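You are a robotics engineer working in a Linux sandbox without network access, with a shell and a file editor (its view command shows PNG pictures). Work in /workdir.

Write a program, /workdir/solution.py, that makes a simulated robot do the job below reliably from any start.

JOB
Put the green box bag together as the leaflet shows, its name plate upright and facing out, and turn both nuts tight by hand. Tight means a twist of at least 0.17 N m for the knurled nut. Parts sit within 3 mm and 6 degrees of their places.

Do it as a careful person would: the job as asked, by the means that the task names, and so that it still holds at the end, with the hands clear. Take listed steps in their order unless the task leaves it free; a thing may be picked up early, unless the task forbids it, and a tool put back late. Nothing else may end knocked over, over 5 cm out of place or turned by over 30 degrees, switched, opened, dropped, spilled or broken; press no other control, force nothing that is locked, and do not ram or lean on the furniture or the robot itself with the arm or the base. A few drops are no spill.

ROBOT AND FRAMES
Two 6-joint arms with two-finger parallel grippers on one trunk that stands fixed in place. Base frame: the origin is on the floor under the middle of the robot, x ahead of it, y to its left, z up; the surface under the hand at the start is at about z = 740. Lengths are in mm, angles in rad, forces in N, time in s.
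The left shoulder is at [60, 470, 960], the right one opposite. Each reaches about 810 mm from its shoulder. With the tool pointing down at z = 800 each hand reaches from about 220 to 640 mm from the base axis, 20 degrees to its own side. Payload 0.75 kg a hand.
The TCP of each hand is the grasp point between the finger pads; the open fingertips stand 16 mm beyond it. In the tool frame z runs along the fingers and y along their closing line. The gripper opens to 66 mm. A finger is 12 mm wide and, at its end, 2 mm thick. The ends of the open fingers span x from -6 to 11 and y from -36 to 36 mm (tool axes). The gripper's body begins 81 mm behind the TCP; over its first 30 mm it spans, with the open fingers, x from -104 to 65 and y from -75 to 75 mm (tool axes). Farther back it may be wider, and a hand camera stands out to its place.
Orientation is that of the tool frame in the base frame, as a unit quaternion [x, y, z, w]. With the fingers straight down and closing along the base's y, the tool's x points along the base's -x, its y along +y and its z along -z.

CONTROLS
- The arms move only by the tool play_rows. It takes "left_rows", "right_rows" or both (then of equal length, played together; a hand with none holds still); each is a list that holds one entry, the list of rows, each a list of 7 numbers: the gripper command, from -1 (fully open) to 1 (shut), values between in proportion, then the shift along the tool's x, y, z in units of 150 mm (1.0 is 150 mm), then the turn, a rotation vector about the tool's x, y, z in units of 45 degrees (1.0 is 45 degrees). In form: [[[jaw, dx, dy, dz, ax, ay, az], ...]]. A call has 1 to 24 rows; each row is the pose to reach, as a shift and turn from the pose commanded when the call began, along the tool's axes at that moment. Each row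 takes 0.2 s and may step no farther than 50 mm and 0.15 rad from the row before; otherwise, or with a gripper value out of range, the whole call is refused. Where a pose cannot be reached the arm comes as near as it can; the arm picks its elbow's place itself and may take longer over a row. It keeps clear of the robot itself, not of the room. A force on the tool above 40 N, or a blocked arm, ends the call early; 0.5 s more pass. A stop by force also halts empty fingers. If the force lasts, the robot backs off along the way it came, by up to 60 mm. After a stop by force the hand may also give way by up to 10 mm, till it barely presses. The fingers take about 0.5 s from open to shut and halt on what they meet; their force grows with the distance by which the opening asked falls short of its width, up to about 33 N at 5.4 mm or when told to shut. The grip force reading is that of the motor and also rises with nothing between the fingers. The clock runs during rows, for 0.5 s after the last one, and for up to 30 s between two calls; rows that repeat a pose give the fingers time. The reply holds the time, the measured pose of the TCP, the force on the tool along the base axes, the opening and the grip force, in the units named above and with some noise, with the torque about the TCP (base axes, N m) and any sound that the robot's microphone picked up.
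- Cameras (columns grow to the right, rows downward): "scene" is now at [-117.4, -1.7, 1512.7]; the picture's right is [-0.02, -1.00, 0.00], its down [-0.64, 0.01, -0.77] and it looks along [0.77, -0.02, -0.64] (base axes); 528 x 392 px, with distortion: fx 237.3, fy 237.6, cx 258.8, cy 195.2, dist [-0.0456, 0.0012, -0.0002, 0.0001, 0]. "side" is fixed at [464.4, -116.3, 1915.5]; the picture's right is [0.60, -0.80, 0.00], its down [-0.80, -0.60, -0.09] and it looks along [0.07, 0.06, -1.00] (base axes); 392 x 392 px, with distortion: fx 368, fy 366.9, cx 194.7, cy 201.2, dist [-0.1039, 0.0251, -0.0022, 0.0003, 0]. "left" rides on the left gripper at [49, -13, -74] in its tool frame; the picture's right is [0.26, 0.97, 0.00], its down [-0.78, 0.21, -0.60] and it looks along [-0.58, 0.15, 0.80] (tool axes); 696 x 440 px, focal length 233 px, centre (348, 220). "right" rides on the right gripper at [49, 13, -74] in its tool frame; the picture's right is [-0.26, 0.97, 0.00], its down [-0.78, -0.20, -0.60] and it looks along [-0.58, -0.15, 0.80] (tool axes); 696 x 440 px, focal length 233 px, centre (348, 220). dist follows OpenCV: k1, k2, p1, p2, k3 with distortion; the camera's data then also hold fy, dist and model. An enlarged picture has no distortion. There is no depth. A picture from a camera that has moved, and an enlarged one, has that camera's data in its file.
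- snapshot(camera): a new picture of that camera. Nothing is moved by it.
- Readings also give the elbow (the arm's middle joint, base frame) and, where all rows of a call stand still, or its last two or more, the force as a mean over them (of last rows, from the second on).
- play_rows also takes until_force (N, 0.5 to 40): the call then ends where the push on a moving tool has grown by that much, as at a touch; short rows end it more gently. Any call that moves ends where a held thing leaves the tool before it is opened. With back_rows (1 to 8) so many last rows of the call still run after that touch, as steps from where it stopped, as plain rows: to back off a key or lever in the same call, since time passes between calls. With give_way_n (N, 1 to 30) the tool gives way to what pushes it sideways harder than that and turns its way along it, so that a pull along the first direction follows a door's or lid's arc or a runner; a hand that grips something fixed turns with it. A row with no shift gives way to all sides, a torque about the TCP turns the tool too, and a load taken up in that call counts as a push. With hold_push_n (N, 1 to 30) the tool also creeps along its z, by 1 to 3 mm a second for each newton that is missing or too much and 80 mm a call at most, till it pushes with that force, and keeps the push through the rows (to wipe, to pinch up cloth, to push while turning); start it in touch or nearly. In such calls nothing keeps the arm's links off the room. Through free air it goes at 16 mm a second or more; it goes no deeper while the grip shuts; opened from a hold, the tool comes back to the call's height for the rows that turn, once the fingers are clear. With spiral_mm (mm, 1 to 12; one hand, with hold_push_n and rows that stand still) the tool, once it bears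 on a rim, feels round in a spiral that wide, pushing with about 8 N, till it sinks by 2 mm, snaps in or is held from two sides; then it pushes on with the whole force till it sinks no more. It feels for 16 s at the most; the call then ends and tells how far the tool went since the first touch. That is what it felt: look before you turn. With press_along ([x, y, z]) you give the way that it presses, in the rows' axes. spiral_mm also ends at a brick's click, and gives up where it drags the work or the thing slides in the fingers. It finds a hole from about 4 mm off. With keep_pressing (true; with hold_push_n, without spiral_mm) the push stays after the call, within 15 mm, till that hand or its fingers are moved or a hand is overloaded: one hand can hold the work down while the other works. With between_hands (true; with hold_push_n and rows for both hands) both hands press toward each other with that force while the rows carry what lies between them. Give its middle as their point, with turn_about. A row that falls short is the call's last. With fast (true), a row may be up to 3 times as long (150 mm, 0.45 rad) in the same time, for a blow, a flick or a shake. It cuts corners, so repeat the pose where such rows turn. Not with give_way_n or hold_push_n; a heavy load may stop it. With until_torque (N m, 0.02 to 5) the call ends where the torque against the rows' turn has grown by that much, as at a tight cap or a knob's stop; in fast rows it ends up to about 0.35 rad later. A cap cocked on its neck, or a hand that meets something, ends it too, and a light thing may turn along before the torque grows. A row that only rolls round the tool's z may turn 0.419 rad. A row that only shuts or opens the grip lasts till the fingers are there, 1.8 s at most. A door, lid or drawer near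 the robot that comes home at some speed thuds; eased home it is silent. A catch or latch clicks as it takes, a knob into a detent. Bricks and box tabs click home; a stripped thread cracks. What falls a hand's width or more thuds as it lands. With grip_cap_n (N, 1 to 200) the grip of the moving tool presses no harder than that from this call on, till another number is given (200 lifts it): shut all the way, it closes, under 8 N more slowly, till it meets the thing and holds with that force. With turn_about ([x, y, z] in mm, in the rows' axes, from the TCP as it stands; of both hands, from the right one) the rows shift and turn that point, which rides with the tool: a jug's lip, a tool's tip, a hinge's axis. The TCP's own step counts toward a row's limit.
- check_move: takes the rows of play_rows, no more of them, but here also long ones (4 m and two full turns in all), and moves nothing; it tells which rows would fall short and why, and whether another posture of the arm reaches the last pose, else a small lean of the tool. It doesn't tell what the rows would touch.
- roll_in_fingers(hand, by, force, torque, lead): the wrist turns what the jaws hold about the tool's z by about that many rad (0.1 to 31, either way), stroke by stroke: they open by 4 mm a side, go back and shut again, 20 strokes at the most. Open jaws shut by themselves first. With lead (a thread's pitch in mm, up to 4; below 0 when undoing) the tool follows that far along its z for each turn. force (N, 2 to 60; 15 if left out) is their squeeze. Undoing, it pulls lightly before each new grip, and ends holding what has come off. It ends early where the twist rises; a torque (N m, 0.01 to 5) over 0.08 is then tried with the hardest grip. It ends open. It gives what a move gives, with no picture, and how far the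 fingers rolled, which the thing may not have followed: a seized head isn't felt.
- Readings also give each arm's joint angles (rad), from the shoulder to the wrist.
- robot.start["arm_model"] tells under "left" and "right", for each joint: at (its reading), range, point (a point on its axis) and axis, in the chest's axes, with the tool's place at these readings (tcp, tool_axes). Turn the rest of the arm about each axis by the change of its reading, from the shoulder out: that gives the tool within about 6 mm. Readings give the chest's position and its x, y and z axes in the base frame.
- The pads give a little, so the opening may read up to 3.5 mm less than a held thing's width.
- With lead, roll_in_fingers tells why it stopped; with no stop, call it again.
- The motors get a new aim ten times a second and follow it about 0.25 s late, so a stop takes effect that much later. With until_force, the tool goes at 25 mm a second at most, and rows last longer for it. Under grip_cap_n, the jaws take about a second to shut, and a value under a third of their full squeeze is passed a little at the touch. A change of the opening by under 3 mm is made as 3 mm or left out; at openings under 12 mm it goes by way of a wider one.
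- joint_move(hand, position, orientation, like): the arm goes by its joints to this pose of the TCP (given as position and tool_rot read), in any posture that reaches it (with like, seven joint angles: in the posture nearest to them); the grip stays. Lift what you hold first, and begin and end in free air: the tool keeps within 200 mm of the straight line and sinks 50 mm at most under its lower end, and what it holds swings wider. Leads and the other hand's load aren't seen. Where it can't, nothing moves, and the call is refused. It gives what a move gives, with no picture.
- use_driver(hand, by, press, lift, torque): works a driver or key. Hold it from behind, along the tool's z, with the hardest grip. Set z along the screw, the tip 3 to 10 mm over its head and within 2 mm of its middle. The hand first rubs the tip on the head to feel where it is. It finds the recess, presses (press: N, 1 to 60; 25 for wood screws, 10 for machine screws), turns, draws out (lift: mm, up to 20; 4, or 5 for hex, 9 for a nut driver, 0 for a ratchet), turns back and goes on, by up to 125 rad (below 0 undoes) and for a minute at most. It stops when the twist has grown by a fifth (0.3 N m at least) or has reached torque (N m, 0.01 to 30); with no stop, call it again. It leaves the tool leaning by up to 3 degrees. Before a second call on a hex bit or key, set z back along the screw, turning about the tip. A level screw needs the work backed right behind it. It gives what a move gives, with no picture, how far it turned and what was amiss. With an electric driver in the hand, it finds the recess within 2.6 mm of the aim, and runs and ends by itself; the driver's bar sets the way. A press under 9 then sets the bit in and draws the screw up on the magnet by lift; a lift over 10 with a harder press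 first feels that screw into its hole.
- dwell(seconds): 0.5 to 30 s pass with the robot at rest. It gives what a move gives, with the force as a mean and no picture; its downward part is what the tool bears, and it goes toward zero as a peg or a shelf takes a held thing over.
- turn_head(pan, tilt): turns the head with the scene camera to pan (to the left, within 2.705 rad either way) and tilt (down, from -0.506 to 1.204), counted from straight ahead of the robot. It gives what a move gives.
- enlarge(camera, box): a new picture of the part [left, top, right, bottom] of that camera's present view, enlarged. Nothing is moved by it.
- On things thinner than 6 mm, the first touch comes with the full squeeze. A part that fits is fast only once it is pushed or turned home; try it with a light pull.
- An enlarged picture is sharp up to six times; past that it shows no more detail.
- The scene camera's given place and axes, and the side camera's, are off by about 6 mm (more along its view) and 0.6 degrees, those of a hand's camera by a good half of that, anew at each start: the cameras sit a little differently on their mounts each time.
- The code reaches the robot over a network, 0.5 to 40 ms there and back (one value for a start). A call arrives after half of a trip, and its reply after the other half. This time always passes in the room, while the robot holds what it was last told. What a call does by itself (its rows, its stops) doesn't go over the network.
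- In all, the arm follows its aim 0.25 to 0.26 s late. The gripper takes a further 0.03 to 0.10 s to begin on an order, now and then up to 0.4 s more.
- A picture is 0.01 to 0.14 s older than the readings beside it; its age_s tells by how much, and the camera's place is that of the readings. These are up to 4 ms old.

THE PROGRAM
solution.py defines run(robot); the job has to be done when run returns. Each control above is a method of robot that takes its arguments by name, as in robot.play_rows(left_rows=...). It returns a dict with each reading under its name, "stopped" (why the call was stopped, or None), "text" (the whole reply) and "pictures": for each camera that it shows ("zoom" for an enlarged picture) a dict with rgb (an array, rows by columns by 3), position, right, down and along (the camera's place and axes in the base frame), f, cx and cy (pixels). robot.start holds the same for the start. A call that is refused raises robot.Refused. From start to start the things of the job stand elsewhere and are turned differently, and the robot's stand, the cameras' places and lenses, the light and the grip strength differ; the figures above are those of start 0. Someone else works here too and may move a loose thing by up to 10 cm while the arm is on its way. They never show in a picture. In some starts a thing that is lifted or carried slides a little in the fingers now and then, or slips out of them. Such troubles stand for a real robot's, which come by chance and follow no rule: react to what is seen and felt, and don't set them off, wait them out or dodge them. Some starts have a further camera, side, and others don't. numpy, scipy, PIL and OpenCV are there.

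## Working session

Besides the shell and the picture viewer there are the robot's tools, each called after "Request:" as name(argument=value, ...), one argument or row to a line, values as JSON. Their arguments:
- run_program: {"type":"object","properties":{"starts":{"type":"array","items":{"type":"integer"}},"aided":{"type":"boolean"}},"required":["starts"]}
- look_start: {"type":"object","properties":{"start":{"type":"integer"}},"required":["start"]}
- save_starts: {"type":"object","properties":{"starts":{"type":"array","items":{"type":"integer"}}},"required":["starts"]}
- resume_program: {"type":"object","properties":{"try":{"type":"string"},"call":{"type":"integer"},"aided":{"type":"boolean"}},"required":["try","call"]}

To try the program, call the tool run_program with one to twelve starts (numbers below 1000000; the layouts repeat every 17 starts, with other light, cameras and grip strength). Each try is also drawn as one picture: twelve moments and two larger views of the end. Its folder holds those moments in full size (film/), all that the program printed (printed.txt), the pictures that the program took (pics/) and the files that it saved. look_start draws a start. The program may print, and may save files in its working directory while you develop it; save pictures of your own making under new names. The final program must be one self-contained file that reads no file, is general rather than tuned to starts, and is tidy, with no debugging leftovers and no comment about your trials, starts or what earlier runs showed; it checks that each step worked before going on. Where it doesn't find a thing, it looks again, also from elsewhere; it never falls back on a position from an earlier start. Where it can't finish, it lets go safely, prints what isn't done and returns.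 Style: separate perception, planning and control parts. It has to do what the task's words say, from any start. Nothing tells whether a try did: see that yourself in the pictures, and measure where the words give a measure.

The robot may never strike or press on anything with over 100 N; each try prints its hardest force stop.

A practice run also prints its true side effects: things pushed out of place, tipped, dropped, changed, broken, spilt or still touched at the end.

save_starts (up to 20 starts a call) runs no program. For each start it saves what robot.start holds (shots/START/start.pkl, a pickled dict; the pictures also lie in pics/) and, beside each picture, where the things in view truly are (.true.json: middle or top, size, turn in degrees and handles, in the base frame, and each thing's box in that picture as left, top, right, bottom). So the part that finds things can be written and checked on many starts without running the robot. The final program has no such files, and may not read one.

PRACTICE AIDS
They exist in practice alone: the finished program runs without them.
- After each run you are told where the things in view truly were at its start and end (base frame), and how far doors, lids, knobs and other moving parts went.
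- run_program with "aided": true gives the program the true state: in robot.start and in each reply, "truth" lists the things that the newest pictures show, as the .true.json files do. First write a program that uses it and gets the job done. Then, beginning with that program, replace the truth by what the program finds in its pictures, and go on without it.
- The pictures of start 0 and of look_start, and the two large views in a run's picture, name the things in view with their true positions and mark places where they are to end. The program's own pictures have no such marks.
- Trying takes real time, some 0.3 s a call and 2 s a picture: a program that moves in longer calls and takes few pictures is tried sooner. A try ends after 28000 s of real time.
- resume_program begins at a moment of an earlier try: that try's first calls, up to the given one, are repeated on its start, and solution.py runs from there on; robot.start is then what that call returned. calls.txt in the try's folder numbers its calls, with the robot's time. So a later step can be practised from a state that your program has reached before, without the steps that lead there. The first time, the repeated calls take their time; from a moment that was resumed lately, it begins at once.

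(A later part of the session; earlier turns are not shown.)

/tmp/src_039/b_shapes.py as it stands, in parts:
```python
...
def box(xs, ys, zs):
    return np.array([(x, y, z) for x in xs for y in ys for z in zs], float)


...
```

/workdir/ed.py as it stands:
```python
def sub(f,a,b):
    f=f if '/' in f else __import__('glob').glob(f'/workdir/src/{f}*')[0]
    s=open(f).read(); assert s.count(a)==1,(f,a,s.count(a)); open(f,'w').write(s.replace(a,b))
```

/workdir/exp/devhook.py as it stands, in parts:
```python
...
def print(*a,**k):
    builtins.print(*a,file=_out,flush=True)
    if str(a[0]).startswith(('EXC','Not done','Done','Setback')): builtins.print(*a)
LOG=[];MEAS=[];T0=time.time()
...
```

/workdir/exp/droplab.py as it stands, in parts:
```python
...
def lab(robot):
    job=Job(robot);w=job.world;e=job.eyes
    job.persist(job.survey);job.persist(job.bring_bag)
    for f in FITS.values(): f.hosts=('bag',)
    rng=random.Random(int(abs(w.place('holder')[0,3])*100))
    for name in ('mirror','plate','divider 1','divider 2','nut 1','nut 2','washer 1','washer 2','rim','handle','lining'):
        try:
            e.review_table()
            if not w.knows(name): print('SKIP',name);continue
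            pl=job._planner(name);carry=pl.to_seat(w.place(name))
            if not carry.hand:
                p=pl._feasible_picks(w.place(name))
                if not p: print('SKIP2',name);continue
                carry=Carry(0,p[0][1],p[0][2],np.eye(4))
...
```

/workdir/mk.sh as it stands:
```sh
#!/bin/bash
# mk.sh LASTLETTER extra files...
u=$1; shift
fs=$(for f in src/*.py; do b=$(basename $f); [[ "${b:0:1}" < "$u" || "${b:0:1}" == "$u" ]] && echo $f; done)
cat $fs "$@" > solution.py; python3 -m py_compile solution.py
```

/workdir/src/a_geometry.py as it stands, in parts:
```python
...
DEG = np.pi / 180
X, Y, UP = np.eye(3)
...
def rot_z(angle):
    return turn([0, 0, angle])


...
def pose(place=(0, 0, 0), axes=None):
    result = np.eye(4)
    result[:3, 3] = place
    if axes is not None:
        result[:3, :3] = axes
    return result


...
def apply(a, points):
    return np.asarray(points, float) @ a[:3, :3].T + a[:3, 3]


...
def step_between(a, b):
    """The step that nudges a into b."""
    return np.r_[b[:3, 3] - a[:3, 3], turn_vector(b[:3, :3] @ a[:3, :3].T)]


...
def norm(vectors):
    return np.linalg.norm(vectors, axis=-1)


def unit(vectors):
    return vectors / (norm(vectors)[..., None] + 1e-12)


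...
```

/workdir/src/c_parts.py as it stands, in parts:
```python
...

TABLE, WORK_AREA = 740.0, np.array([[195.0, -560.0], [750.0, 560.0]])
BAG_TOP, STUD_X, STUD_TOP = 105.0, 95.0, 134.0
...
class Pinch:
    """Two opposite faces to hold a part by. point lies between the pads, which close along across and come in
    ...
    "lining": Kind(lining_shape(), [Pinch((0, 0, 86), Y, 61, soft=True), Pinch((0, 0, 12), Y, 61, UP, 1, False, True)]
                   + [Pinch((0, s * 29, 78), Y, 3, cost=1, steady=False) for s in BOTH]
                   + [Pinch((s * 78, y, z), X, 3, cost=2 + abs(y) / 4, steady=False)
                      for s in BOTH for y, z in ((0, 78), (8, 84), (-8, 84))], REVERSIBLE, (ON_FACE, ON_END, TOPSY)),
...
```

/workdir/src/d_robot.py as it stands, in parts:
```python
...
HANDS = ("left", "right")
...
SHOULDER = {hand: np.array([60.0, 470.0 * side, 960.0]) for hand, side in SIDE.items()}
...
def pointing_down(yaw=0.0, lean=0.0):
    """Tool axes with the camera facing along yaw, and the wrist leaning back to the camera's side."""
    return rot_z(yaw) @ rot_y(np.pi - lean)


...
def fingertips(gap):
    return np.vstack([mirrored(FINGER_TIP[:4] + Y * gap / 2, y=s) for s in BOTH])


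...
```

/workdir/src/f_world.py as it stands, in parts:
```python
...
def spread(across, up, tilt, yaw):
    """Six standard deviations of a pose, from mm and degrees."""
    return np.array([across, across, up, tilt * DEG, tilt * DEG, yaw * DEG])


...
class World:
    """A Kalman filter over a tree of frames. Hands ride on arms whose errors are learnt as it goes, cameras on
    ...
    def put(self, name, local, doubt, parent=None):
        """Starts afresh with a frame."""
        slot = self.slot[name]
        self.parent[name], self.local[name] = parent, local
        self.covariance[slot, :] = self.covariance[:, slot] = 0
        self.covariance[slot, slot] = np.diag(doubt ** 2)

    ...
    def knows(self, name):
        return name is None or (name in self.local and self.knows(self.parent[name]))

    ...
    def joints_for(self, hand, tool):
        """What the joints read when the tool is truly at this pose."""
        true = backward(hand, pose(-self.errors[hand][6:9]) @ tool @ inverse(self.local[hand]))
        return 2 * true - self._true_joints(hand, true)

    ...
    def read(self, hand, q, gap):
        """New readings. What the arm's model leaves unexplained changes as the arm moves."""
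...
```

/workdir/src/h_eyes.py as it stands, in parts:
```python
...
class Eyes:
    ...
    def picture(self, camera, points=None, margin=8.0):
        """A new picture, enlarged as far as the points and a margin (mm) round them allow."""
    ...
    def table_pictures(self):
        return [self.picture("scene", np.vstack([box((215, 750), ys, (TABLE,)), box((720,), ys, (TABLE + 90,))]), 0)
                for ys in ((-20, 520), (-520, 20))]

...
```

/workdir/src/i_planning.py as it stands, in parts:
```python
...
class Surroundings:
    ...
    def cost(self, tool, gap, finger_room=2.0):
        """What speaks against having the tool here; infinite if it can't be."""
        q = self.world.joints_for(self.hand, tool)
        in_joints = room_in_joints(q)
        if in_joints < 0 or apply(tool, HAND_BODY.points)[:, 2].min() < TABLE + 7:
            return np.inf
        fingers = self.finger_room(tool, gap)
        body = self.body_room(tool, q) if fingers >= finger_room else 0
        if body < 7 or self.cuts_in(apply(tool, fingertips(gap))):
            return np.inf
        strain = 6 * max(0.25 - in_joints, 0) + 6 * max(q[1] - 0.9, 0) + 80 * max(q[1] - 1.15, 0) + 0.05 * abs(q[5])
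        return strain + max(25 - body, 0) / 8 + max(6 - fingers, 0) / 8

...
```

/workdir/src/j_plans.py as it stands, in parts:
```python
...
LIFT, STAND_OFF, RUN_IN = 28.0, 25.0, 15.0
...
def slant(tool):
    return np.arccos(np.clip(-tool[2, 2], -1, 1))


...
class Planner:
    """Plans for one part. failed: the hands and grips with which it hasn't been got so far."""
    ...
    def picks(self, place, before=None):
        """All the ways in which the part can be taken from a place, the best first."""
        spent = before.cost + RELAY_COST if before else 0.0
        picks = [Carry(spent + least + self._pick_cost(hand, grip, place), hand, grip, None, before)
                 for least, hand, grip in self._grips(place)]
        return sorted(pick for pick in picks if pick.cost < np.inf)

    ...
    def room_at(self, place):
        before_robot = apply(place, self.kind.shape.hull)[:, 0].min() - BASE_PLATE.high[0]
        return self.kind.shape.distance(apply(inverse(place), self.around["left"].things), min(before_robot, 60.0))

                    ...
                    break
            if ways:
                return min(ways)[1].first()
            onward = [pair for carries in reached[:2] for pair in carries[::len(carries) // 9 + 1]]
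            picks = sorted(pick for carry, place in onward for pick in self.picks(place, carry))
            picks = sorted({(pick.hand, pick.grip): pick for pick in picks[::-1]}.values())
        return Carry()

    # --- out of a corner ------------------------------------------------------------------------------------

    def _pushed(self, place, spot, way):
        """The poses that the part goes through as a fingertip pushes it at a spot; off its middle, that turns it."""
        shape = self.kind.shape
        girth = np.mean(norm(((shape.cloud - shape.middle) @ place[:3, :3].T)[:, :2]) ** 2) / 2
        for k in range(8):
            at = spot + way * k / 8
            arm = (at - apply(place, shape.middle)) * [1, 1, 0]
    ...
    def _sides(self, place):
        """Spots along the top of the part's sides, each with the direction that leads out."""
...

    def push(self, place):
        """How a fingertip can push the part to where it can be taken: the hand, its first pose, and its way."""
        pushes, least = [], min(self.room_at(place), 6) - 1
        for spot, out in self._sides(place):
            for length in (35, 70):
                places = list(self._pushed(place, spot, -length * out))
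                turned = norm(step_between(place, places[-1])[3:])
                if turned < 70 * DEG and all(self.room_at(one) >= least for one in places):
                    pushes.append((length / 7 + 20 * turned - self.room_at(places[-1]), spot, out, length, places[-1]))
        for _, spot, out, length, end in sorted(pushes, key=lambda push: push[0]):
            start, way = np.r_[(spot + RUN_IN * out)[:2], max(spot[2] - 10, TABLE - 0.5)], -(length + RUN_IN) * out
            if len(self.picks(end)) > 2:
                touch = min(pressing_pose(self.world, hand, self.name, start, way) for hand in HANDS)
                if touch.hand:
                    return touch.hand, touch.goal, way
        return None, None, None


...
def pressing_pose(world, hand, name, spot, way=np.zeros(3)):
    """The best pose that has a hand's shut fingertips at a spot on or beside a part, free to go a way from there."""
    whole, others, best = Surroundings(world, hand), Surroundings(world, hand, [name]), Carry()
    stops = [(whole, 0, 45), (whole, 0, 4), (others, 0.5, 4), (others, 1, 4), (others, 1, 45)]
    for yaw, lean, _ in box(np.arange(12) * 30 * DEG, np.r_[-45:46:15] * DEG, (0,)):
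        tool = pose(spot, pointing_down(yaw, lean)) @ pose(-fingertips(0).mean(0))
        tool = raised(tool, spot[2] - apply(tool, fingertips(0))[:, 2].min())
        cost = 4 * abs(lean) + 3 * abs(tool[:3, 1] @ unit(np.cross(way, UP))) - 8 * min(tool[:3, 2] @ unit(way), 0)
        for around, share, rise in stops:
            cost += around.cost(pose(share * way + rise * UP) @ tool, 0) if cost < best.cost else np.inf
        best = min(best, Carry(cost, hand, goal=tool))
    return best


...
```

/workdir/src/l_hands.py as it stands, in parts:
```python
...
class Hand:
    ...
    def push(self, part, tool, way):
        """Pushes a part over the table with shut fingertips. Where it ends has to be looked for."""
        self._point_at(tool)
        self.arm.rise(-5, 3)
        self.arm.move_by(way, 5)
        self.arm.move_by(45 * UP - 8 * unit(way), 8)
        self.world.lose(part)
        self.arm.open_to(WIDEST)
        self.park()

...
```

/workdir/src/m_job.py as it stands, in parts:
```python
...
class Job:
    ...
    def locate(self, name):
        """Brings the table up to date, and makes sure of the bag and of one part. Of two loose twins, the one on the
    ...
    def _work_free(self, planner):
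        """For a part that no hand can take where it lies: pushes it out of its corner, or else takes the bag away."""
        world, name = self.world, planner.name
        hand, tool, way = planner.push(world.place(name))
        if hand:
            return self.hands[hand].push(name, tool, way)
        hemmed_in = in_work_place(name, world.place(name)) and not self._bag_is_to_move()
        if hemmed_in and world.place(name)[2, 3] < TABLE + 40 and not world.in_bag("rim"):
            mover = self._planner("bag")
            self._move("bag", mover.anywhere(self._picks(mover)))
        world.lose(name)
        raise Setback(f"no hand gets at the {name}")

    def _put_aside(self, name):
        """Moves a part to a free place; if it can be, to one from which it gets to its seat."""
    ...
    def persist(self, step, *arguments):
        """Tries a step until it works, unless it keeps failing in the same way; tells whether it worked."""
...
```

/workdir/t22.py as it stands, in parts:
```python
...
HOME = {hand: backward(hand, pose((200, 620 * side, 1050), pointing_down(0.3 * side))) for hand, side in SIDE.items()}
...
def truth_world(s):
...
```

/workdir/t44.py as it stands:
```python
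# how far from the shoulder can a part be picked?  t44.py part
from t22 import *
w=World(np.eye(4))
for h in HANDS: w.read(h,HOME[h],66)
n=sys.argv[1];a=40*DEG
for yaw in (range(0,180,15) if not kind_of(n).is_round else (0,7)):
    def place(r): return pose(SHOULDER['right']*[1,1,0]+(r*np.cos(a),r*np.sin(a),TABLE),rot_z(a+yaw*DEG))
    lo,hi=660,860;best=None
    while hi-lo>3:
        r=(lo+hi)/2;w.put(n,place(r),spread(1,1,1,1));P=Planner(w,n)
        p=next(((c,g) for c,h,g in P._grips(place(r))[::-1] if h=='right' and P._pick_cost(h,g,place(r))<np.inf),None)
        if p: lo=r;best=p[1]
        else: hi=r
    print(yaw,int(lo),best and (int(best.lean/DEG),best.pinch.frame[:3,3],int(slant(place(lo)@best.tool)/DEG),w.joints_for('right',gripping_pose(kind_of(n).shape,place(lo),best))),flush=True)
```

```bash
cd /workdir && cat > e4.py <<'EOF'
from ed import sub
sub('i','''6 * max(0.25 - in_joints, 0) + 6 * max(q[1] - 0.9, 0) + 80''','''6 * max(0.25 - in_joints, 0) + 80''')
sub('c','''                   + [Pinch((0, s * 29, 78), Y, 3, cost=1, steady=False) for s in BOTH]
''','''                   + [Pinch((x, s * 29, z), Y, 3, cost=1 + abs(x) / 8, steady=False)
                      for s in BOTH for x, z in ((0, 78), (51, 85), (-51, 85))]
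''')
sub('c','[750.0, 560.0]','[790.0, 560.0]')
sub('h','''        return [self.picture("scene", np.vstack([box((215, 750), ys, (TABLE,)), box((720,), ys, (TABLE + 90,))]), 0)
''','''        return [self.picture("scene", np.vstack([box((215, 790), ys, (TABLE,)), box((760,), ys, (TABLE + 90,))]), 0)
''')
sub('j','''        """How a fingertip can push the part to where it can be taken: the hand, its first pose, and its way."""
        pushes, least = [], min(self.room_at(place), 6) - 1
        for spot, out in self._sides(place):
            for length in (35, 70):
                places = list(self._pushed(place, spot, -length * out))
                turned = norm(step_between(place, places[-1])[3:])
                if turned < 70 * DEG and all(self.room_at(one) >= least for one in places):
                    pushes.append((length / 7 + 20 * turned - self.room_at(places[-1]), spot, out, length, places[-1]))
        for _, spot, out, length, end in sorted(pushes, key=lambda push: push[0]):
            start, way = np.r_[(spot + RUN_IN * out)[:2], max(spot[2] - 10, TABLE - 0.5)], -(length + RUN_IN) * out
            if len''','''        """How a fingertip can bring the part to where it can be taken: the hand, its first pose, and its way."""
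        pushes, least = [], min(self.room_at(place), 6) - 1
        for cost, spot, travel, start, way in self._strokes(place):
            places = list(self._pushed(place, spot, travel))
            turned = norm(step_between(place, places[-1])[3:])
            if turned < 70 * DEG and all(self.room_at(one) >= least for one in places):
                pushes.append((cost + 20 * turned - self.room_at(places[-1]), start, way, places[-1]))
        for _, start, way, end in sorted(pushes, key=lambda push: push[0]):
            if len''')
sub('j','''    def push(self, place):''','''    def _strokes(self, place):
        """A fingertip can push on a side, or bear on a low part's top and draw it along. For each stroke: its cost,
        the spot and how far that moves, and the fingertip's start and way."""
        top = apply(place, self.kind.shape.hull)[:, 2].max()
        for spot, out in self._sides(place):
            beside = np.r_[(spot + RUN_IN * out)[:2], max(spot[2] - 10, TABLE - 0.5)]
            for length in (35, 70):
                yield length / 7, spot, -length * out, beside, -(length + RUN_IN) * out
            if top < TABLE + 12:
                yield 50, spot, 50 * out, np.r_[(spot - 4.5 * out)[:2], top - 1.5], 50 * out - 3 * UP

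    def push(self, place):''')
sub('j','''    for yaw, lean, _ in box(np.arange(12) * 30 * DEG, np.r_[-45:46:15] * DEG, (0,)):
        tool = pose(spot, pointing_down(yaw, lean))''','''    bearing = np.arctan2(*(spot - SHOULDER[hand])[1::-1])
    for yaw, lean, _ in box(bearing + np.arange(12) * 30 * DEG, np.r_[-50:51:12.5] * DEG, (0,)):
        tool = pose(spot, pointing_down(yaw, lean))''')
sub('l','''"""Pushes a part over the table with shut fingertips.''','''"""Pushes or draws a part over the table with shut fingertips.''')
sub('j','# --- out of a corner ------------------------------------------------------------------------------------',
        '# --- out of a corner, or in from afar -------------------------------------------------------------------')
sub('m','pushes it out of its corner, or else takes the bag away.','shifts it with a fingertip, or else takes the bag away.')
EOF
python3 e4.py; python3 t44.py lining | cut -c1-60
cat > t45.py <<'EOF'
from t22 import *
w=World(np.eye(4))
for h in HANDS: w.read(h,HOME[h],66)
n='washer 1';a=30*DEG
for r in (722,728,734,738,742,746):
  for yaw in (0,25):
    T=pose(SHOULDER['right']*[1,1,0]+(r*np.cos(a),r*np.sin(a),TABLE),rot_z(yaw*DEG));w.put(n,T,spread(1,1,1,1));P=Planner(w,n);t=time.time()
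    h,tool,way=P.push(T);print(r,len(P.picks(T)),h,way,h and (int(slant(tool)/DEG),w.joints_for(h,tool)),round(time.time()-t))
EOF
python3 t45.py; ls exp; cat exp/droplab.py | head -40
```

```text
0 794 (45, array([-51., -29.,  85.]), 45, array([ 0.65,  1.1
15 795 (45, array([-51.,  29.,  85.]), 45, array([ 0.66,  1.
30 778 (45, array([-51.,  29.,  85.]), 45, array([ 0.57,  1.
45 756 (50, array([-78.,  -8.,  84.]), 50, array([ 0.78,  1.
60 766 (50, array([-78.,  -8.,  84.]), 50, array([ 0.71,  1.
75 761 (50, array([-78.,  -8.,  84.]), 50, array([ 0.64,  1.
90 731 (45, array([-78.,  -8.,  84.]), 45, array([ 0.57,  1.
105 761 (50, array([78., -8., 84.]), 50, array([ 0.76,  1.19
120 766 (50, array([78., -8., 84.]), 50, array([ 0.68,  1.19
135 756 (50, array([78., -8., 84.]), 50, array([ 0.61,  1.2 
150 778 (45, array([51., 29., 85.]), 45, array([ 0.82,  1.18
165 795 (45, array([51., 29., 85.]), 45, array([ 0.74,  1.19
722 2 right [-16.07 -47.35  -3.  ] (37, array([ 0.52,  1.21,  0.67,  0.  ,  0.62, -0.  ])) 1
722 1 right [-49.42   7.61  -3.  ] (37, array([0.53, 1.2 , 0.68, 0.  , 0.61, 0.  ])) 1
728 0 None None None 1
728 0 None None None 1
734 0 None None None 1
734 0 None None None 1
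738 0 None None None 1
738 0 None None None 1
742 0 None None None 1
742 0 None None None 1
746 0 None None None 1
746 0 None None None 1
devhook.py
droplab.py
drops.py
e1.py
e2.py
e3.py
e4.py
e5.py
e6.py
e7.py
jolt.py
jolt2.py
jolt3.py
jolt4.py
lib0.py
lib1.py
models0.py
nut1.py
nutlab.py
onlybag.py
p.py
resume.py
strip.py

import random
def drop_on_way(hand,goal,frac):
    arm=hand.arm
    cmds=arm._commands(arm._paced(Surroundings(arm.world,arm.hand).route(goal,arm.gap),30))
    k=max(1,int(frac*len(cmds)));first=max(0,k-12)
    if first: arm._play(cmds[:first])
    part=cmds[first:k+2];rows=arm._rows(part);jaw=1-2*min(arm.gap+9,WIDEST)/WIDEST
    for r in rows[arm.hand+'_rows'][0][k-1-first:]: r[0]=jaw
    arm.opening=min(arm.gap+9,WIDEST)
    arm.link.call('play_rows',**rows);arm.command=part[-1]
    at=arm.world.tool_at(arm.hand,cmds[k-1])@arm.world.relative(arm.hand,hand.part)
    print('DROP',hand.part,f'{k}/{len(cmds)}',at[:3,3]-[0,0,TABLE])
    return at
TRUE={'lining':'bag lining','divider':'divider','mirror':'mirror panel','plate':'name plate','rim':'bag rim','handle':'handle','washer':'washer','nut':'nut'}
def lab(robot):
    job=Job(robot);w=job.world;e=job.eyes
    job.persist(job.survey);job.persist(job.bring_bag)
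    for f in FITS.values(): f.hosts=('bag',)
    rng=random.Random(int(abs(w.place('holder')[0,3])*100))
    for name in ('mirror','plate','divider 1','divider 2','nut 1','nut 2','washer 1','washer 2','rim','handle','lining'):
        try:
            e.review_table()
            if not w.knows(name): print('SKIP',name);continue
            pl=job._planner(name);carry=pl.to_seat(w.place(name))
            if not carry.hand:
                p=pl._feasible_picks(w.place(name))
                if not p: print('SKIP2',name);continue
                carry=Carry(0,p[0][1],p[0][2],np.eye(4))
            hand=job._take(name,carry)
            goal=hand.tool_for(raised(seat_of(w,name),fit_of(name).entry+20)@carry.goal)
            if room_in_joints(w.joints_for(hand.name,goal))<0: goal=pose((330,150*SIDE[hand.name],hand.arm.tool[2,3]),hand.arm.tool[:3,:3])
            at=drop_on_way(hand,goal,rng.uniform(0,0.85))
            w.forget(name);hand.release(hand.arm.opening);hand.arm.rise(60);hand.arm.open_to(WIDEST);hand.park()
            c0=Tap.N
            for ys in ((-20, 520), (-520, 20)): e.picture("scene", np.vstack([box((215, 750), ys, (TABLE,)), box((720,), ys, (TABLE + 90,))]), 0)
            T=[t for r in LOG[-2:] for t in r[2].get('truth',[]) if TRUE[name.split()[0]] in t['name']]
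            t=min(T,key=lambda t:norm(np.array(t['centre'][:2])-at[:2,3]));c=np.array(t['centre'])
            print('LIES',name,c-[0,0,TABLE],t['yaw'],'tilt',t['tilt'],t['foot_top_z'],'moved',round(norm(c[:2]-at[:2,3])),'call',c0)
            r=max(t['size'])/2+10;pts=c+box((-r,r),(-r,r),(0,))
```

```bash
cd /workdir && cat > e5.py <<'EOF'
from ed import sub
sub('j','np.r_[-50:51:12.5] * DEG','np.r_[-45:46:15] * DEG')
sub('j','(spot - 4.5 * out)','(spot - 9 * out)')
EOF
python3 e5.py; python3 t45.py
cat > exp/farlab.py <<'EOF'

# practice only: pushes a washer outward with a fingertip, then lets the job fetch it
def farlab(robot):
    job=Job(robot);w=job.world
    job.persist(job.survey)
    def truth(name):
        job.eyes.table_pictures()
        T=[t for r in LOG[-2:] for t in r[2].get('truth',[]) if 'washer' in t['name']]
        print('TRUE',sorted({(tuple(t['centre']),int(min(norm((t['centre']-SHOULDER[h])[:2]) for h in HANDS))) for t in T}))
    far=lambda n:min(norm((w.place(n)[:3,3]-SHOULDER[h])[:2]) for h in HANDS)
    name=max(('washer 1','washer 2'),key=far);truth(name)
    for k in range(4):
        at=w.place(name)[:3,3];hand=min(HANDS,key=lambda h:norm(at-SHOULDER[h]));out=unit((at-SHOULDER[hand])*[1,1,0])
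        if far(name)>725: break
        way=min(731-far(name),45)+10
        t=pressing_pose(w,hand,name,np.r_[(at-24*out)[:2],TABLE+1],way*out)
        while not t.hand and way>10:
            way-=2;t=pressing_pose(w,hand,name,np.r_[(at-24*out)[:2],TABLE+1],way*out)
        print('OUT',far(name),way,t.hand)
        if not t.hand: break
        job.hands[hand].push(name,t.goal,way*out);truth(name)
        w.last_place[name]=pose((way-10)*out)@w.last_place[name]
        job.persist(job.locate,name)
    def fetch():
        for k in range(5):
            job.locate(name);print('FAR',far(name));job._put_aside(name);truth(name)
            if w.knows(name): return
    job.persist(fetch)
_run=farlab
EOF
./mk.sh m exp/devhook.py exp/farlab.py; python3 - <<'EOF'
from t22 import *
for s in range(17):
    w=truth_world(s);print(s,[(w.place(n)[:2,3].astype(int).tolist(),int(min(norm((w.place(n)[:3,3]-SHOULDER[h])[:2]) for h in HANDS))) for n in ('washer 1','washer 2','lining') if w.knows(n)])
EOF
```

```text
722 2 None None None 1
722 1 None None None 1
728 0 None None None 1
728 0 None None None 1
734 0 None None None 1
734 0 None None None 1
738 0 None None None 1
738 0 None None None 1
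742 0 None None None 1
742 0 None None None 1
746 0 None None None 1
746 0 None None None 1
0 [([564, -83], 635), ([387, -253], 392), ([601, 64], 676)]
1 [([655, -176], 663), ([280, -220], 333), ([583, 114], 632)]
2 [([620, -328], 577), ([533, -350], 487), ([588, 159], 612)]
3 [([319, -195], 377), ([622, -232], 610), ([599, 172], 615)]
4 [([565, 55], 653), ([548, -98], 613), ([594, 210], 593)]
5 [([557, -4], 681), ([685, -225], 671), ([608, 251], 590)]
6 [([642, -166], 656), ([379, -247], 389), ([600, 43], 688)]
7 [([646, -161], 662), ([544, -190], 559), ([291, 301], 286)]
8 [([379, -188], 425), ([231, -283], 253), ([666, 189], 667)]
9 [([633, -89], 688), ([390, -173], 443), ([583, 89], 647)]
10 [([319, -112], 441), ([390, -217], 415), ([644, 156], 663)]
11 [([655, -116], 692), ([288, -291], 289), ([684, 226], 670)]
12 [([621, 94], 675), ([294, -25], 502), ([593, 220], 588)]
13 [([444, -82], 545), ([434, -185], 470), ([309, 310], 295)]
14 [([427, -32], 571), ([327, -136], 427), ([671, 134], 697)]
15 [([622, -272], 595), ([415, -333], 380), ([662, 196], 661)]
16 [([583, 71], 657), ([231, -323], 225), ([606, 202], 608)]
```

```bash
cd /workdir && cat > e6.py <<'EOF'
from ed import sub
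sub('j','''    for yaw, lean, _ in box(bearing + np.arange(12) * 30 * DEG, np.r_[-45:46:15] * DEG, (0,)):''','''    for yaw, lean, _ in box(bearing + np.arange(12) * 30 * DEG, np.r_[-45:46:15, -42, 42] * DEG, (0,)):''')
sub('j','yield 50, spot, 50 * out, np.r_[(spot - 9 * out)[:2], top - 1.5], 50 * out - 3 * UP','yield 50, spot, 30 * out, np.r_[(spot - 9 * out)[:2], top - 1.5], 30 * out - 2 * UP')
EOF
python3 e6.py; python3 t45.py;  ./mk.sh m exp/devhook.py exp/farlab.py
```

```text
722 2 right [-24.94  16.67  -2.  ] (42, array([0.53, 1.17, 0.78, 0.  , 0.46, 0.  ])) 1
722 1 right [  3.27 -29.82  -2.  ] (42, array([ 0.52,  1.18,  0.76, -0.  ,  0.47, -0.  ])) 1
728 0 right [-24.94  16.67  -2.  ] (42, array([0.53, 1.2 , 0.71, 0.  , 0.5 , 0.  ])) 1
728 0 right [-29.65   4.56  -2.  ] (42, array([ 0.53,  1.2 ,  0.72, -0.  ,  0.49, -0.  ])) 1
734 0 None None None 1
734 0 None None None 1
738 0 None None None 1
738 0 None None None 1
742 0 None None None 1
742 0 None None None 1
746 0 None None None 1
746 0 None None None 0
```

Request:
run_program(
  starts=[5,11],
  aided=true,
)

```text
start 5: the program ran to its end; ended at 415 s after 198 calls; force stops 0; side effects: none; picture: runs/054_start5/film.png
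truly, at the start (base frame, mm): bag lining middle [608.0, 251.0, 788.0], turned 93.0 degrees; divider middle [469.0, 488.0, 791.0], turned -82.0 degrees; divider middle [478.0, 421.0, 791.0], turned -82.0 degrees; mirror panel middle [488.0, 350.0, 790.0], turned -82.0 degrees; name plate middle [497.0, 282.0, 762.0], turned -82.0 degrees; bag rim middle [485.0, -254.0, 757.0], turned -107.0 degrees; bag handle middle [618.0, -158.0, 776.0], turned -79.0 degrees; leather washer middle [685.0, -225.0, 744.0], turned -77.0 degrees; leather washer middle [557.0, -4.0, 744.0], turned -163.0 degrees; knurled nut middle [481.0, 215.0, 751.0], turned 162.0 degrees; knurled nut middle [328.0, 242.0, 751.0], turned -159.0 degrees; box bag middle [466.0, 50.0, 807.0], turned -90.0 degrees; panel holder middle [483.0, 387.0, 752.0], turned -82.0 degrees
truly, at the end (base frame, mm): bag lining middle [608.0, 251.0, 788.0], turned 93.0 degrees; divider middle [469.0, 488.0, 791.0], turned -82.0 degrees; divider middle [478.0, 421.0, 791.0], turned -82.0 degrees; mirror panel middle [488.0, 350.0, 790.0], turned -82.0 degrees; name plate middle [497.0, 282.0, 762.0], turned -82.0 degrees; bag rim middle [485.0, -254.0, 757.0], turned -107.0 degrees; bag handle middle [618.0, -158.0, 776.0], turned -79.0 degrees; leather washer middle [685.0, -225.0, 744.0], turned -77.0 degrees; leather washer middle [557.0, -4.0, 744.0], turned -163.0 degrees; knurled nut middle [481.0, 215.0, 751.0], turned 162.0 degrees; knurled nut middle [328.0, 242.0, 751.0], turned -159.0 degrees
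Setback: no hand gets at the washer 2
Setback: no hand gets at the washer 2
Setback: no hand gets at the washer 2
Setback: no hand gets at the washer 2
Setback: no hand gets at the washer 2
Setback: no hand gets at the washer 2

start 11: the program ran to its end; ended at 362 s after 178 calls; force stops 0; side effects: none; picture: runs/054_start11/film.png
truly, at the start (base frame, mm): bag lining middle [684.0, 226.0, 788.0], turned -148.0 degrees; divider middle [513.0, 377.0, 791.0], turned -82.0 degrees; divider middle [522.0, 309.0, 791.0], turned -82.0 degrees; mirror panel middle [531.0, 238.0, 790.0], turned -82.0 degrees; name plate middle [540.0, 170.0, 762.0], turned -82.0 degrees; bag rim middle [540.0, -338.0, 757.0], turned -96.0 degrees; bag handle middle [710.0, -345.0, 776.0], turned -108.0 degrees; leather washer middle [655.0, -116.0, 744.0], turned 101.0 degrees; leather washer middle [288.0, -291.0, 744.0], turned -151.0 degrees; knurled nut middle [332.0, 84.0, 751.0], turned 61.0 degrees; knurled nut middle [324.0, 281.0, 751.0], turned 122.0 degrees; panel holder middle [527.0, 276.0, 752.0], turned -82.0 degrees; box bag middle [516.0, -50.0, 807.0], turned -90.0 degrees; rim rest middle [540.0, -338.0, 747.0], turned -96.0 degrees
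truly, at the end (base frame, mm): bag lining middle [684.0, 226.0, 788.0], turned -148.0 degrees; divider middle [513.0, 377.0, 791.0], turned -82.0 degrees; divider middle [522.0, 309.0, 791.0], turned -82.0 degrees; mirror panel middle [531.0, 238.0, 790.0], turned -82.0 degrees; name plate middle [540.0, 170.0, 762.0], turned -82.0 degrees; bag rim middle [540.0, -338.0, 757.0], turned -96.0 degrees; bag handle middle [710.0, -345.0, 776.0], turned -108.0 degrees; leather washer middle [655.0, -116.0, 744.0], turned 101.0 degrees; leather washer middle [288.0, -291.0, 744.0], turned -151.0 degrees; knurled nut middle [332.0, 84.0, 751.0], turned 61.0 degrees; knurled nut middle [324.0, 281.0, 751.0], turned 122.0 degrees
Setback: no hand gets at the washer 2
Setback: no hand gets at the washer 2
Setback: no hand gets at the washer 2
Setback: no hand gets at the washer 2
Setback: no hand gets at the washer 2
Setback: no hand gets at the washer 2
```

```bash
cd /workdir && for d in runs/054*; do echo $d; grep -v "^   m" $d/log.txt | cut -c1-200 | tail -45; done
```

```text
runs/054_start11
  READ plate scene camera c 8 [0] True
 review_table c4-15 5s  unknown []
== survey c2-33 8s () t=44 clock 49.9 
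TRUE [((288.0, -291.0, 744.0), 289), ((655.0, -116.0, 744.0), 692)]
OUT 690.2485727251233 8.751427274876733 None
 review_table c35-38 2s ho56 re38 li95 di71 di70 pl42 ri81 ha89 wa100 wa44 nu98 nu98 unknown []
FAR 690.2218013843197
 push c38-38 1s washer 2 None None 
Setback: no hand gets at the washer 2
 review_table c40-43 2s ho54 re39 li95 di71 di70 pl42 ri81 ha88 wa100 nu97 nu98 unknown ['washer 2']
 height_in_bag c43-44 0s washer 2 None
 likely_spots c53-53 2s washer 2 near [ 654. -118.  740.] [[648.0, -122.0, 746.0]]
 identify c66-66 2s washer 2 True [ 651. -119.  740.] tilt 0 yaw 0 unread set() m2.06 e0.95 t0 | m2.02 e0.93 t0 | m2.01 e0.92 t0
FAR 687.6609220138259
 push c66-66 1s washer 2 None None 
Setback: no hand gets at the washer 2
 review_table c68-71 1s ho57 re39 li95 di71 di70 pl41 ri80 ha89 wa100 nu97 nu98 unknown ['washer 2']
 height_in_bag c71-72 0s washer 2 None
 likely_spots c81-81 2s washer 2 near [ 651. -119.  740.] [[651.0, -121.0, 745.0]]
 identify c94-94 2s washer 2 True [ 652. -119.  740.] tilt 0 yaw 0 unread set() m2.06 e0.96 t0 | m2.06 e0.96 t0 | m2.00 e0.93 t180
FAR 687.920361725496
 push c94-94 1s washer 2 None None 
Setback: no hand gets at the washer 2
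 review_table c96-99 2s ho56 re39 li95 di71 di70 pl39 ri80 ha89 wa100 nu98 nu98 unknown ['washer 2']
 height_in_bag c99-100 0s washer 2 None
 likely_spots c109-109 2s washer 2 near [ 652. -119.  740.] [[649.0, -122.0, 746.0]]
 identify c122-122 2s washer 2 True [ 651. -119.  740.] tilt 0 yaw 0 unread set() m2.04 e0.94 t0 | m2.04 e0.94 t0 | m1.96 e0.90 t180
FAR 687.4539647472045
 push c122-122 1s washer 2 None None 
Setback: no hand gets at the washer 2
 review_table c124-127 2s ho56 re37 li95 di71 di70 pl39 ri80 ha89 wa100 nu97 nu98 unknown ['washer 2']
 height_in_bag c127-128 0s washer 2 None
 likely_spots c137-137 2s washer 2 near [ 651. -119.  740.] [[651.0, -120.0, 745.0]]
 identify c150-150 2s washer 2 True [ 651. -119.  740.] tilt 0 yaw 0 unread set() m2.04 e0.94 t0 | m2.04 e0.93 t0 | m2.03 e0.93 t0
FAR 687.4600142732868
 push c150-150 1s washer 2 None None 
Setback: no hand gets at the washer 2
 review_table c152-155 2s ho55 re39 li96 di71 di70 pl45 ri80 ha89 wa100 nu97 nu98 unknown ['washer 2']
 height_in_bag c155-156 0s washer 2 None
 likely_spots c165-165 2s washer 2 near [ 651. -119.  740.] [[650.0, -121.0, 745.0]]
 identify c178-178 2s washer 2 True [ 651. -120.  740.] tilt 0 yaw 0 unread set() m2.05 e0.95 t0 | m2.05 e0.94 t0 | m1.99 e0.92 t180
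FAR 687.2629029460304
 push c178-178 1s washer 2 None None 
Setback: no hand gets at the washer 2
runs/054_start5
  READ plate scene camera c 8 [0] True
 review_table c4-14 5s  unknown ['washer 2']
== survey c2-33 8s () t=45 clock 49.8 
TRUE [((557.0, -4.0, 744.0), 681), ((685.0, -225.0, 744.0), 671)]
OUT 673.6065972714808 9 None
 review_table c35-38 2s ho58 re40 li92 di74 di72 pl33 ri85 ha82 wa72 wa30 nu97 nu97 unknown []
FAR 673.573706229166
 push c38-38 1s washer 2 None None 
Setback: no hand gets at the washer 2
 review_table c40-43 2s ho59 re40 li91 di72 di72 pl34 ri84 ha83 wa71 nu97 nu97 unknown ['washer 2']
 height_in_bag c43-44 0s washer 2 None
 likely_spots c57-57 2s washer 2 near [554. -12. 740.] [[553.0, -10.0, 744.0]]
 identify c70-70 2s washer 2 True [552. -10. 740.] tilt 0 yaw 0 unread set() m2.05 e0.95 t0 | m2.05 e0.95 t0 | m2.02 e0.95 t180
FAR 673.5848403024208
 push c70-70 1s washer 2 None None 
Setback: no hand gets at the washer 2
 review_table c72-75 2s ho58 re41 li92 di72 di72 pl35 ri84 ha82 wa71 nu98 nu97 unknown ['washer 2']
 height_in_bag c75-76 0s washer 2 None
 likely_spots c89-89 2s washer 2 near [552. -10. 740.] [[553.0, -10.0, 744.0]]
 identify c102-102 2s washer 2 True [552. -10. 740.] tilt 0 yaw 0 unread set() m2.05 e0.95 t0 | m2.05 e0.95 t0 | m2.03 e0.95 t180
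FAR 673.4540324285133
 push c102-102 1s washer 2 None None 
Setback: no hand gets at the washer 2
 review_table c104-107 2s ho58 re40 li91 di72 di72 pl35 ri84 ha82 wa71 nu98 nu97 unknown ['washer 2']
 height_in_bag c107-108 0s washer 2 None
 likely_spots c121-121 2s washer 2 near [552. -10. 740.] [[553.0, -10.0, 744.0]]
 identify c134-134 2s washer 2 True [552. -10. 740.] tilt 0 yaw 0 unread set() m2.05 e0.95 t0 | m2.05 e0.95 t0 | m2.01 e0.94 t180
FAR 673.5497603526429
 push c134-134 1s washer 2 None None 
Setback: no hand gets at the washer 2
 review_table c136-139 2s ho58 re40 li91 di72 di72 pl35 ri84 ha83 wa71 nu97 nu97 unknown ['washer 2']
 height_in_bag c139-140 0s washer 2 None
 likely_spots c153-153 2s washer 2 near [552. -10. 740.] [[552.0, -10.0, 744.0]]
 identify c166-166 2s washer 2 True [552. -11. 740.] tilt 0 yaw -0 unread set() m2.06 e0.96 t0 | m2.05 e0.95 t0 | m2.02 e0.95 t180
FAR 673.3760026574072
 push c166-166 1s washer 2 None None 
Setback: no hand gets at the washer 2
 review_table c168-171 2s ho58 re39 li91 di72 di72 pl35 ri84 ha83 wa71 nu98 nu97 unknown ['washer 2']
 height_in_bag c171-172 0s washer 2 None
 likely_spots c185-185 2s washer 2 near [552. -11. 740.] [[552.0, -10.0, 744.0]]
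 identify c198-198 2s washer 2 True [552. -10. 740.] tilt 0 yaw -0 unread set() m2.05 e0.96 t0 | m2.05 e0.95 t0 | m2.02 e0.95 t180
FAR 673.5914561578168
 push c198-198 1s washer 2 None None 
Setback: no hand gets at the washer 2
```

```bash
cd /workdir && sed -i 's/    job.persist(job.survey)$/    job.persist(job.survey);job.persist(job.bring_bag)/' exp/farlab.py && ./mk.sh m exp/devhook.py exp/farlab.py
```

```text
(no output)
```

Request:
run_program(
  starts=[5,11],
  aided=true,
)

```text
start 5: the program ran to its end; ended at 864 s after 385 calls; force stops 0; side effects: none; picture: runs/055_start5/film.png
truly, at the start (base frame, mm): bag lining middle [608.0, 251.0, 788.0], turned 93.0 degrees; divider middle [469.0, 488.0, 791.0], turned -82.0 degrees; divider middle [478.0, 421.0, 791.0], turned -82.0 degrees; mirror panel middle [488.0, 350.0, 790.0], turned -82.0 degrees; name plate middle [497.0, 282.0, 762.0], turned -82.0 degrees; bag rim middle [485.0, -254.0, 757.0], turned -107.0 degrees; bag handle middle [618.0, -158.0, 776.0], turned -79.0 degrees; leather washer middle [685.0, -225.0, 744.0], turned -77.0 degrees; leather washer middle [557.0, -4.0, 744.0], turned -163.0 degrees; knurled nut middle [481.0, 215.0, 751.0], turned 162.0 degrees; knurled nut middle [328.0, 242.0, 751.0], turned -159.0 degrees; box bag middle [466.0, 50.0, 807.0], turned -90.0 degrees; panel holder middle [483.0, 387.0, 752.0], turned -82.0 degrees
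truly, at the end (base frame, mm): bag lining middle [608.0, 251.0, 788.0], turned 93.0 degrees; divider middle [469.0, 488.0, 791.0], turned -82.0 degrees; divider middle [478.0, 421.0, 791.0], turned -82.0 degrees; mirror panel middle [488.0, 350.0, 790.0], turned -82.0 degrees; name plate middle [497.0, 282.0, 762.0], turned -82.0 degrees; bag rim middle [485.0, -254.0, 757.0], turned -107.0 degrees; bag handle middle [618.0, -158.0, 776.0], turned -79.0 degrees; leather washer middle [685.0, -225.0, 744.0], turned -77.0 degrees; leather washer middle [404.0, -169.0, 744.0], turned 169.0 degrees; knurled nut middle [481.0, 215.0, 751.0], turned 162.0 degrees; knurled nut middle [328.0, 242.0, 751.0], turned -159.0 degrees

start 11: the program ran to its end; ended at 731 s after 342 calls; force stops 0; side effects: none; picture: runs/055_start11/film.png
truly, at the start (base frame, mm): bag lining middle [684.0, 226.0, 788.0], turned -148.0 degrees; divider middle [513.0, 377.0, 791.0], turned -82.0 degrees; divider middle [522.0, 309.0, 791.0], turned -82.0 degrees; mirror panel middle [531.0, 238.0, 790.0], turned -82.0 degrees; name plate middle [540.0, 170.0, 762.0], turned -82.0 degrees; bag rim middle [540.0, -338.0, 757.0], turned -96.0 degrees; bag handle middle [710.0, -345.0, 776.0], turned -108.0 degrees; leather washer middle [655.0, -116.0, 744.0], turned 101.0 degrees; leather washer middle [288.0, -291.0, 744.0], turned -151.0 degrees; knurled nut middle [332.0, 84.0, 751.0], turned 61.0 degrees; knurled nut middle [324.0, 281.0, 751.0], turned 122.0 degrees; panel holder middle [527.0, 276.0, 752.0], turned -82.0 degrees; box bag middle [516.0, -50.0, 807.0], turned -90.0 degrees; rim rest middle [540.0, -338.0, 747.0], turned -96.0 degrees
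truly, at the end (base frame, mm): bag lining middle [684.0, 226.0, 788.0], turned -148.0 degrees; divider middle [513.0, 377.0, 791.0], turned -82.0 degrees; divider middle [522.0, 309.0, 791.0], turned -82.0 degrees; mirror panel middle [531.0, 238.0, 790.0], turned -82.0 degrees; name plate middle [540.0, 170.0, 762.0], turned -82.0 degrees; bag rim middle [540.0, -338.0, 757.0], turned -96.0 degrees; bag handle middle [710.0, -345.0, 776.0], turned -108.0 degrees; leather washer middle [692.0, -95.0, 744.0], turned 98.0 degrees; leather washer middle [288.0, -291.0, 744.0], turned -151.0 degrees; knurled nut middle [401.0, 245.0, 751.0], turned 90.0 degrees; knurled nut middle [324.0, 281.0, 751.0], turned 122.0 degrees
Setback: no hand gets at the washer 2
Setback: no hand gets at the washer 2
Setback: no hand gets at the washer 2
Setback: no hand gets at the washer 2
Setback: no hand gets at the washer 2
Setback: no hand gets at the washer 2
```

```bash
cd /workdir && for d in runs/055*; do echo $d; grep -v "^   m" $d/log.txt | sed -n '/== bring_bag/,$p' | grep -v "review_table\|height_in_bag\|likely_spots" | cut -c1-170 | tail -42; done
```

```text
runs/055_start11
== bring_bag c33-89 10s () t=118 clock 146.8 
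TRUE [((288.0, -291.0, 744.0), 289), ((655.0, -116.0, 744.0), 692)]
OUT 689.1238969099354 35.87610309006459 right
 settle c94-96 0s True miss [0.38 0.19] sag [ 1. 19.  8. -0.  7.  5.]
 move_by c97-98 0s [-0. -0. -5.] [ 617.94 -129.15  753.78] F [-4.1, -2.7, 3.1]
 move_by c98-99 0s [30.84 18.33 -0.  ] [ 646.85 -108.14  754.13] F [-6.4, -3.2, 4.8]
 move_by c99-100 0s [-6.88 -4.09 45.  ] [ 642.84 -117.94  792.38] F [5.6, 4.2, -2.7]
TRUE [((288.0, -291.0, 744.0), 289), ((679.0, -102.0, 744.0), 720)]
 identify c134-134 2s washer 2 True [ 676. -104.  740.] tilt 0 yaw 0 unread set() m2.04 e0.92 t0 | m2.03 e0.92 t0 | m2.00 e0.91 t180
OUT 716.5654163161959 24.434583683804135 right
 settle c137-139 0s True miss [0.42 0.34] sag [ 2. 23.  6.  5.  2. -3.]
 move_by c141-142 0s [-0. -0. -5.] [ 647.39 -119.4   759.09] F [-5.2, -3.7, 4.0]
 move_by c142-143 0s [21.   12.49 -0.  ] [ 668.48 -107.26  758.94] F [-5.8, -5.1, 2.7]
 move_by c143-144 0s [-6.88 -4.09 45.  ] [ 660.37 -112.7   795.79] F [7.0, 3.9, -2.2]
TRUE [((288.0, -291.0, 744.0), 289), ((692.0, -95.0, 744.0), 734)]
 identify c180-180 2s washer 2 True [689. -96. 740.] tilt 0 yaw 0 unread set() m2.04 e0.93 t0 | m2.03 e0.92 t0 | m1.99 e0.90 t180
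FAR 731.7521475244927
 push c183-183 1s washer 2 None None 
Setback: no hand gets at the washer 2
 identify c215-215 2s washer 2 True [689. -96. 740.] tilt 0 yaw -0 unread set() m2.04 e0.93 t0 | m2.04 e0.93 t0 | m2.01 e0.92 t180
FAR 731.8435310429707
 push c215-215 1s washer 2 None None 
Setback: no hand gets at the washer 2
 identify c247-247 2s washer 2 True [689. -96. 740.] tilt 0 yaw -0 unread set() m2.02 e0.91 t0 | m2.01 e0.90 t0 | m1.99 e0.90 t180
FAR 731.8272243816856
 push c247-247 1s washer 2 None None 
Setback: no hand gets at the washer 2
 identify c279-279 2s washer 2 True [689. -96. 740.] tilt 0 yaw -0 unread set() m2.01 e0.90 t0 | m2.00 e0.89 t0 | m1.98 e0.90 t180
FAR 731.6347874057585
 push c279-279 1s washer 2 None None 
Setback: no hand gets at the washer 2
 identify c310-310 2s washer 2 True [689. -96. 740.] tilt 0 yaw 0 unread set() m2.03 e0.91 t0 | m2.02 e0.91 t0 | m1.99 e0.90 t180
FAR 731.7858458678511
 push c310-310 1s washer 2 None None 
Setback: no hand gets at the washer 2
 identify c342-342 2s washer 2 True [689. -96. 740.] tilt 0 yaw -0 unread set() m2.03 e0.91 t0 | m2.02 e0.91 t0 | m2.02 e0.91 t0
FAR 731.7521618533814
 push c342-342 1s washer 2 None None 
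Setback: no hand gets at the washer 2
runs/055_start5
 move_by c118-119 0s [-0. -0. -5.] [551.69  26.44 753.84] F [-3.2, 1.1, 1.0]
 move_by c119-120 0s [ 26.01 -22.92  -0.  ] [575.8    0.87 753.82] F [-4.4, 6.0, 4.3]
 move_by c120-121 0s [-6.    5.29 45.  ] [571.75   9.03 793.  ] F [4.7, -4.3, -3.6]
TRUE [((608.0, 8.0, 744.0), 716), ((685.0, -225.0, 744.0), 671)]
 identify c157-157 2s washer 2 True [605.  -0. 740.] tilt 0 yaw 0 unread set() m2.04 e0.93 t0 | m2.03 e0.92 t0 | m2.01 e0.92 t180
OUT 719.3589048151415 17.6410951848585 right
 settle c160-163 0s True miss [0.93 1.27] sag [-0. 22.  5. -4.  7.  4.]
 move_by c164-165 0s [-0. -0. -5.] [579.28 -19.44 758.57] F [-2.0, -0.5, 1.9]
 move_by c165-166 0s [13.36 11.52 -0.  ] [591.99  -8.46 758.17] F [-4.9, -4.1, 2.5]
 move_by c166-167 0s [-6.06 -5.23 45.  ] [585.85 -13.82 797.08] F [4.9, 3.3, -1.9]
TRUE [((615.0, 13.0, 744.0), 718), ((685.0, -225.0, 744.0), 671)]
 identify c203-203 2s washer 2 True [611.   5. 740.] tilt 0 yaw 0 unread set() m2.04 e0.93 t0 | m2.04 e0.93 t0 | m2.01 e0.93 t180
OUT 721.3509919469457 19.64900805305433 left
 settle c206-211 0s True miss [0.87 0.22] sag [ 0. 23.  6. -4.  7.  7.]
 move_by c212-213 0s [-0. -0. -5.] [585.95  25.18 758.89] F [-3.2, 1.6, 2.0]
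 move_by c213-214 0s [ 15.02 -12.67  -0.  ] [601.13  12.3  759.43] F [-6.0, 4.4, 2.9]
 move_by c214-215 0s [-6.12  5.16 45.  ] [594.79  16.62 799.69] F [5.7, -4.2, -2.5]
TRUE [((623.0, 7.0, 744.0), 728), ((685.0, -225.0, 744.0), 671)]
 identify c251-251 2s washer 2 True [619.  -2. 740.] tilt 0 yaw -0 unread set() m2.05 e0.93 t0 | m2.04 e0.93 t0 | m2.01 e0.93 t180
FAR 729.6214117009501
 push c254-254 1s washer 2 left [-24.94  16.67  -2.  ] slant 42 at [610.16   5.17 763.99]
 settle c257-259 0s True miss [0.75 0.38] sag [-1. 25.  5.  2. 10. -2.]
 move_by c260-261 0s [-0. -0. -5.] [610.25   4.49 766.58] F [-4.8, 3.8, 2.5]
 move_by c261-262 0s [-24.94  16.67  -2.  ] [585.48  20.58 763.62] F [5.0, -3.6, -1.6]
 move_by c262-263 0s [ 6.64 -4.43 45.53] [587.77  15.65 800.89] F [0.1, -0.1, -1.9]
TRUE [((606.0, 15.0, 744.0), 710), ((685.0, -225.0, 744.0), 671)]
 identify c299-299 2s washer 2 True [602.   7. 740.] tilt 0 yaw 0 unread set() m2.05 e0.93 t0 | m2.04 e0.92 t0 | m2.02 e0.93 t180
FAR 712.8145371497461
 relay c299-299 1s washer 2 picks 5 left lean 40 pinch [0.  0.  6.5] w25 cost 7.4 goal [400. -35. 741.] tilt 5 yaw -60
 settle c305-309 0s True miss [0.39 0.32] sag [ 2. 20. 13. -7.  0.  7.]
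 take c299-314 0s washer 2 left lean 40 gap 23.7 off [-0.01  0.03 -0.92  0.01  0.12 -0.  ]
 settle c318-319 0s True miss [0.6  1.05] sag [ 1. 19. 11. -7. -0.  4.]
 set_down c314-323 2s left F [0.0, -0.2, 0.1]
TRUE [((405.0, -28.0, 744.0), 560), ((685.0, -225.0, 744.0), 671)]
 identify c358-358 2s washer 2 True [400. -35. 740.] tilt 0 yaw 0 unread set() m2.05 e0.92 t0 | m2.04 e0.92 t0 | m2.02 e0.92 t180
FAR 551.8443023365633
 relay c358-358 1s washer 2 picks 238 right lean 5 pinch [0.  0.  6.5] w25 cost 0.2 goal [ 400. -175.  740.] tilt 0 yaw 30
 settle c363-366 0s True miss [0.84 1.26] sag [ 0. 22.  9. -1. -0. -1.]
 take c358-371 0s washer 2 right lean 5 gap 23.7 off [ 0.28  0.02  0.03 -0.04  0.55  0.  ]
 settle c373-375 0s True miss [1.36 0.65] sag [ 0. 21.  5. -3.  0.  5.]
 set_down c371-380 0s right F [2.0, 1.2, -1.0]
TRUE [((404.0, -169.0, 744.0), 457), ((685.0, -225.0, 744.0), 671)]
```

```bash
cd /workdir && ./mk.sh m exp/devhook.py && awk 'length>120' src/*.py | wc -l; mkdir -p old/src_056 && cp src/* old/src_056/
```

```text
0
```

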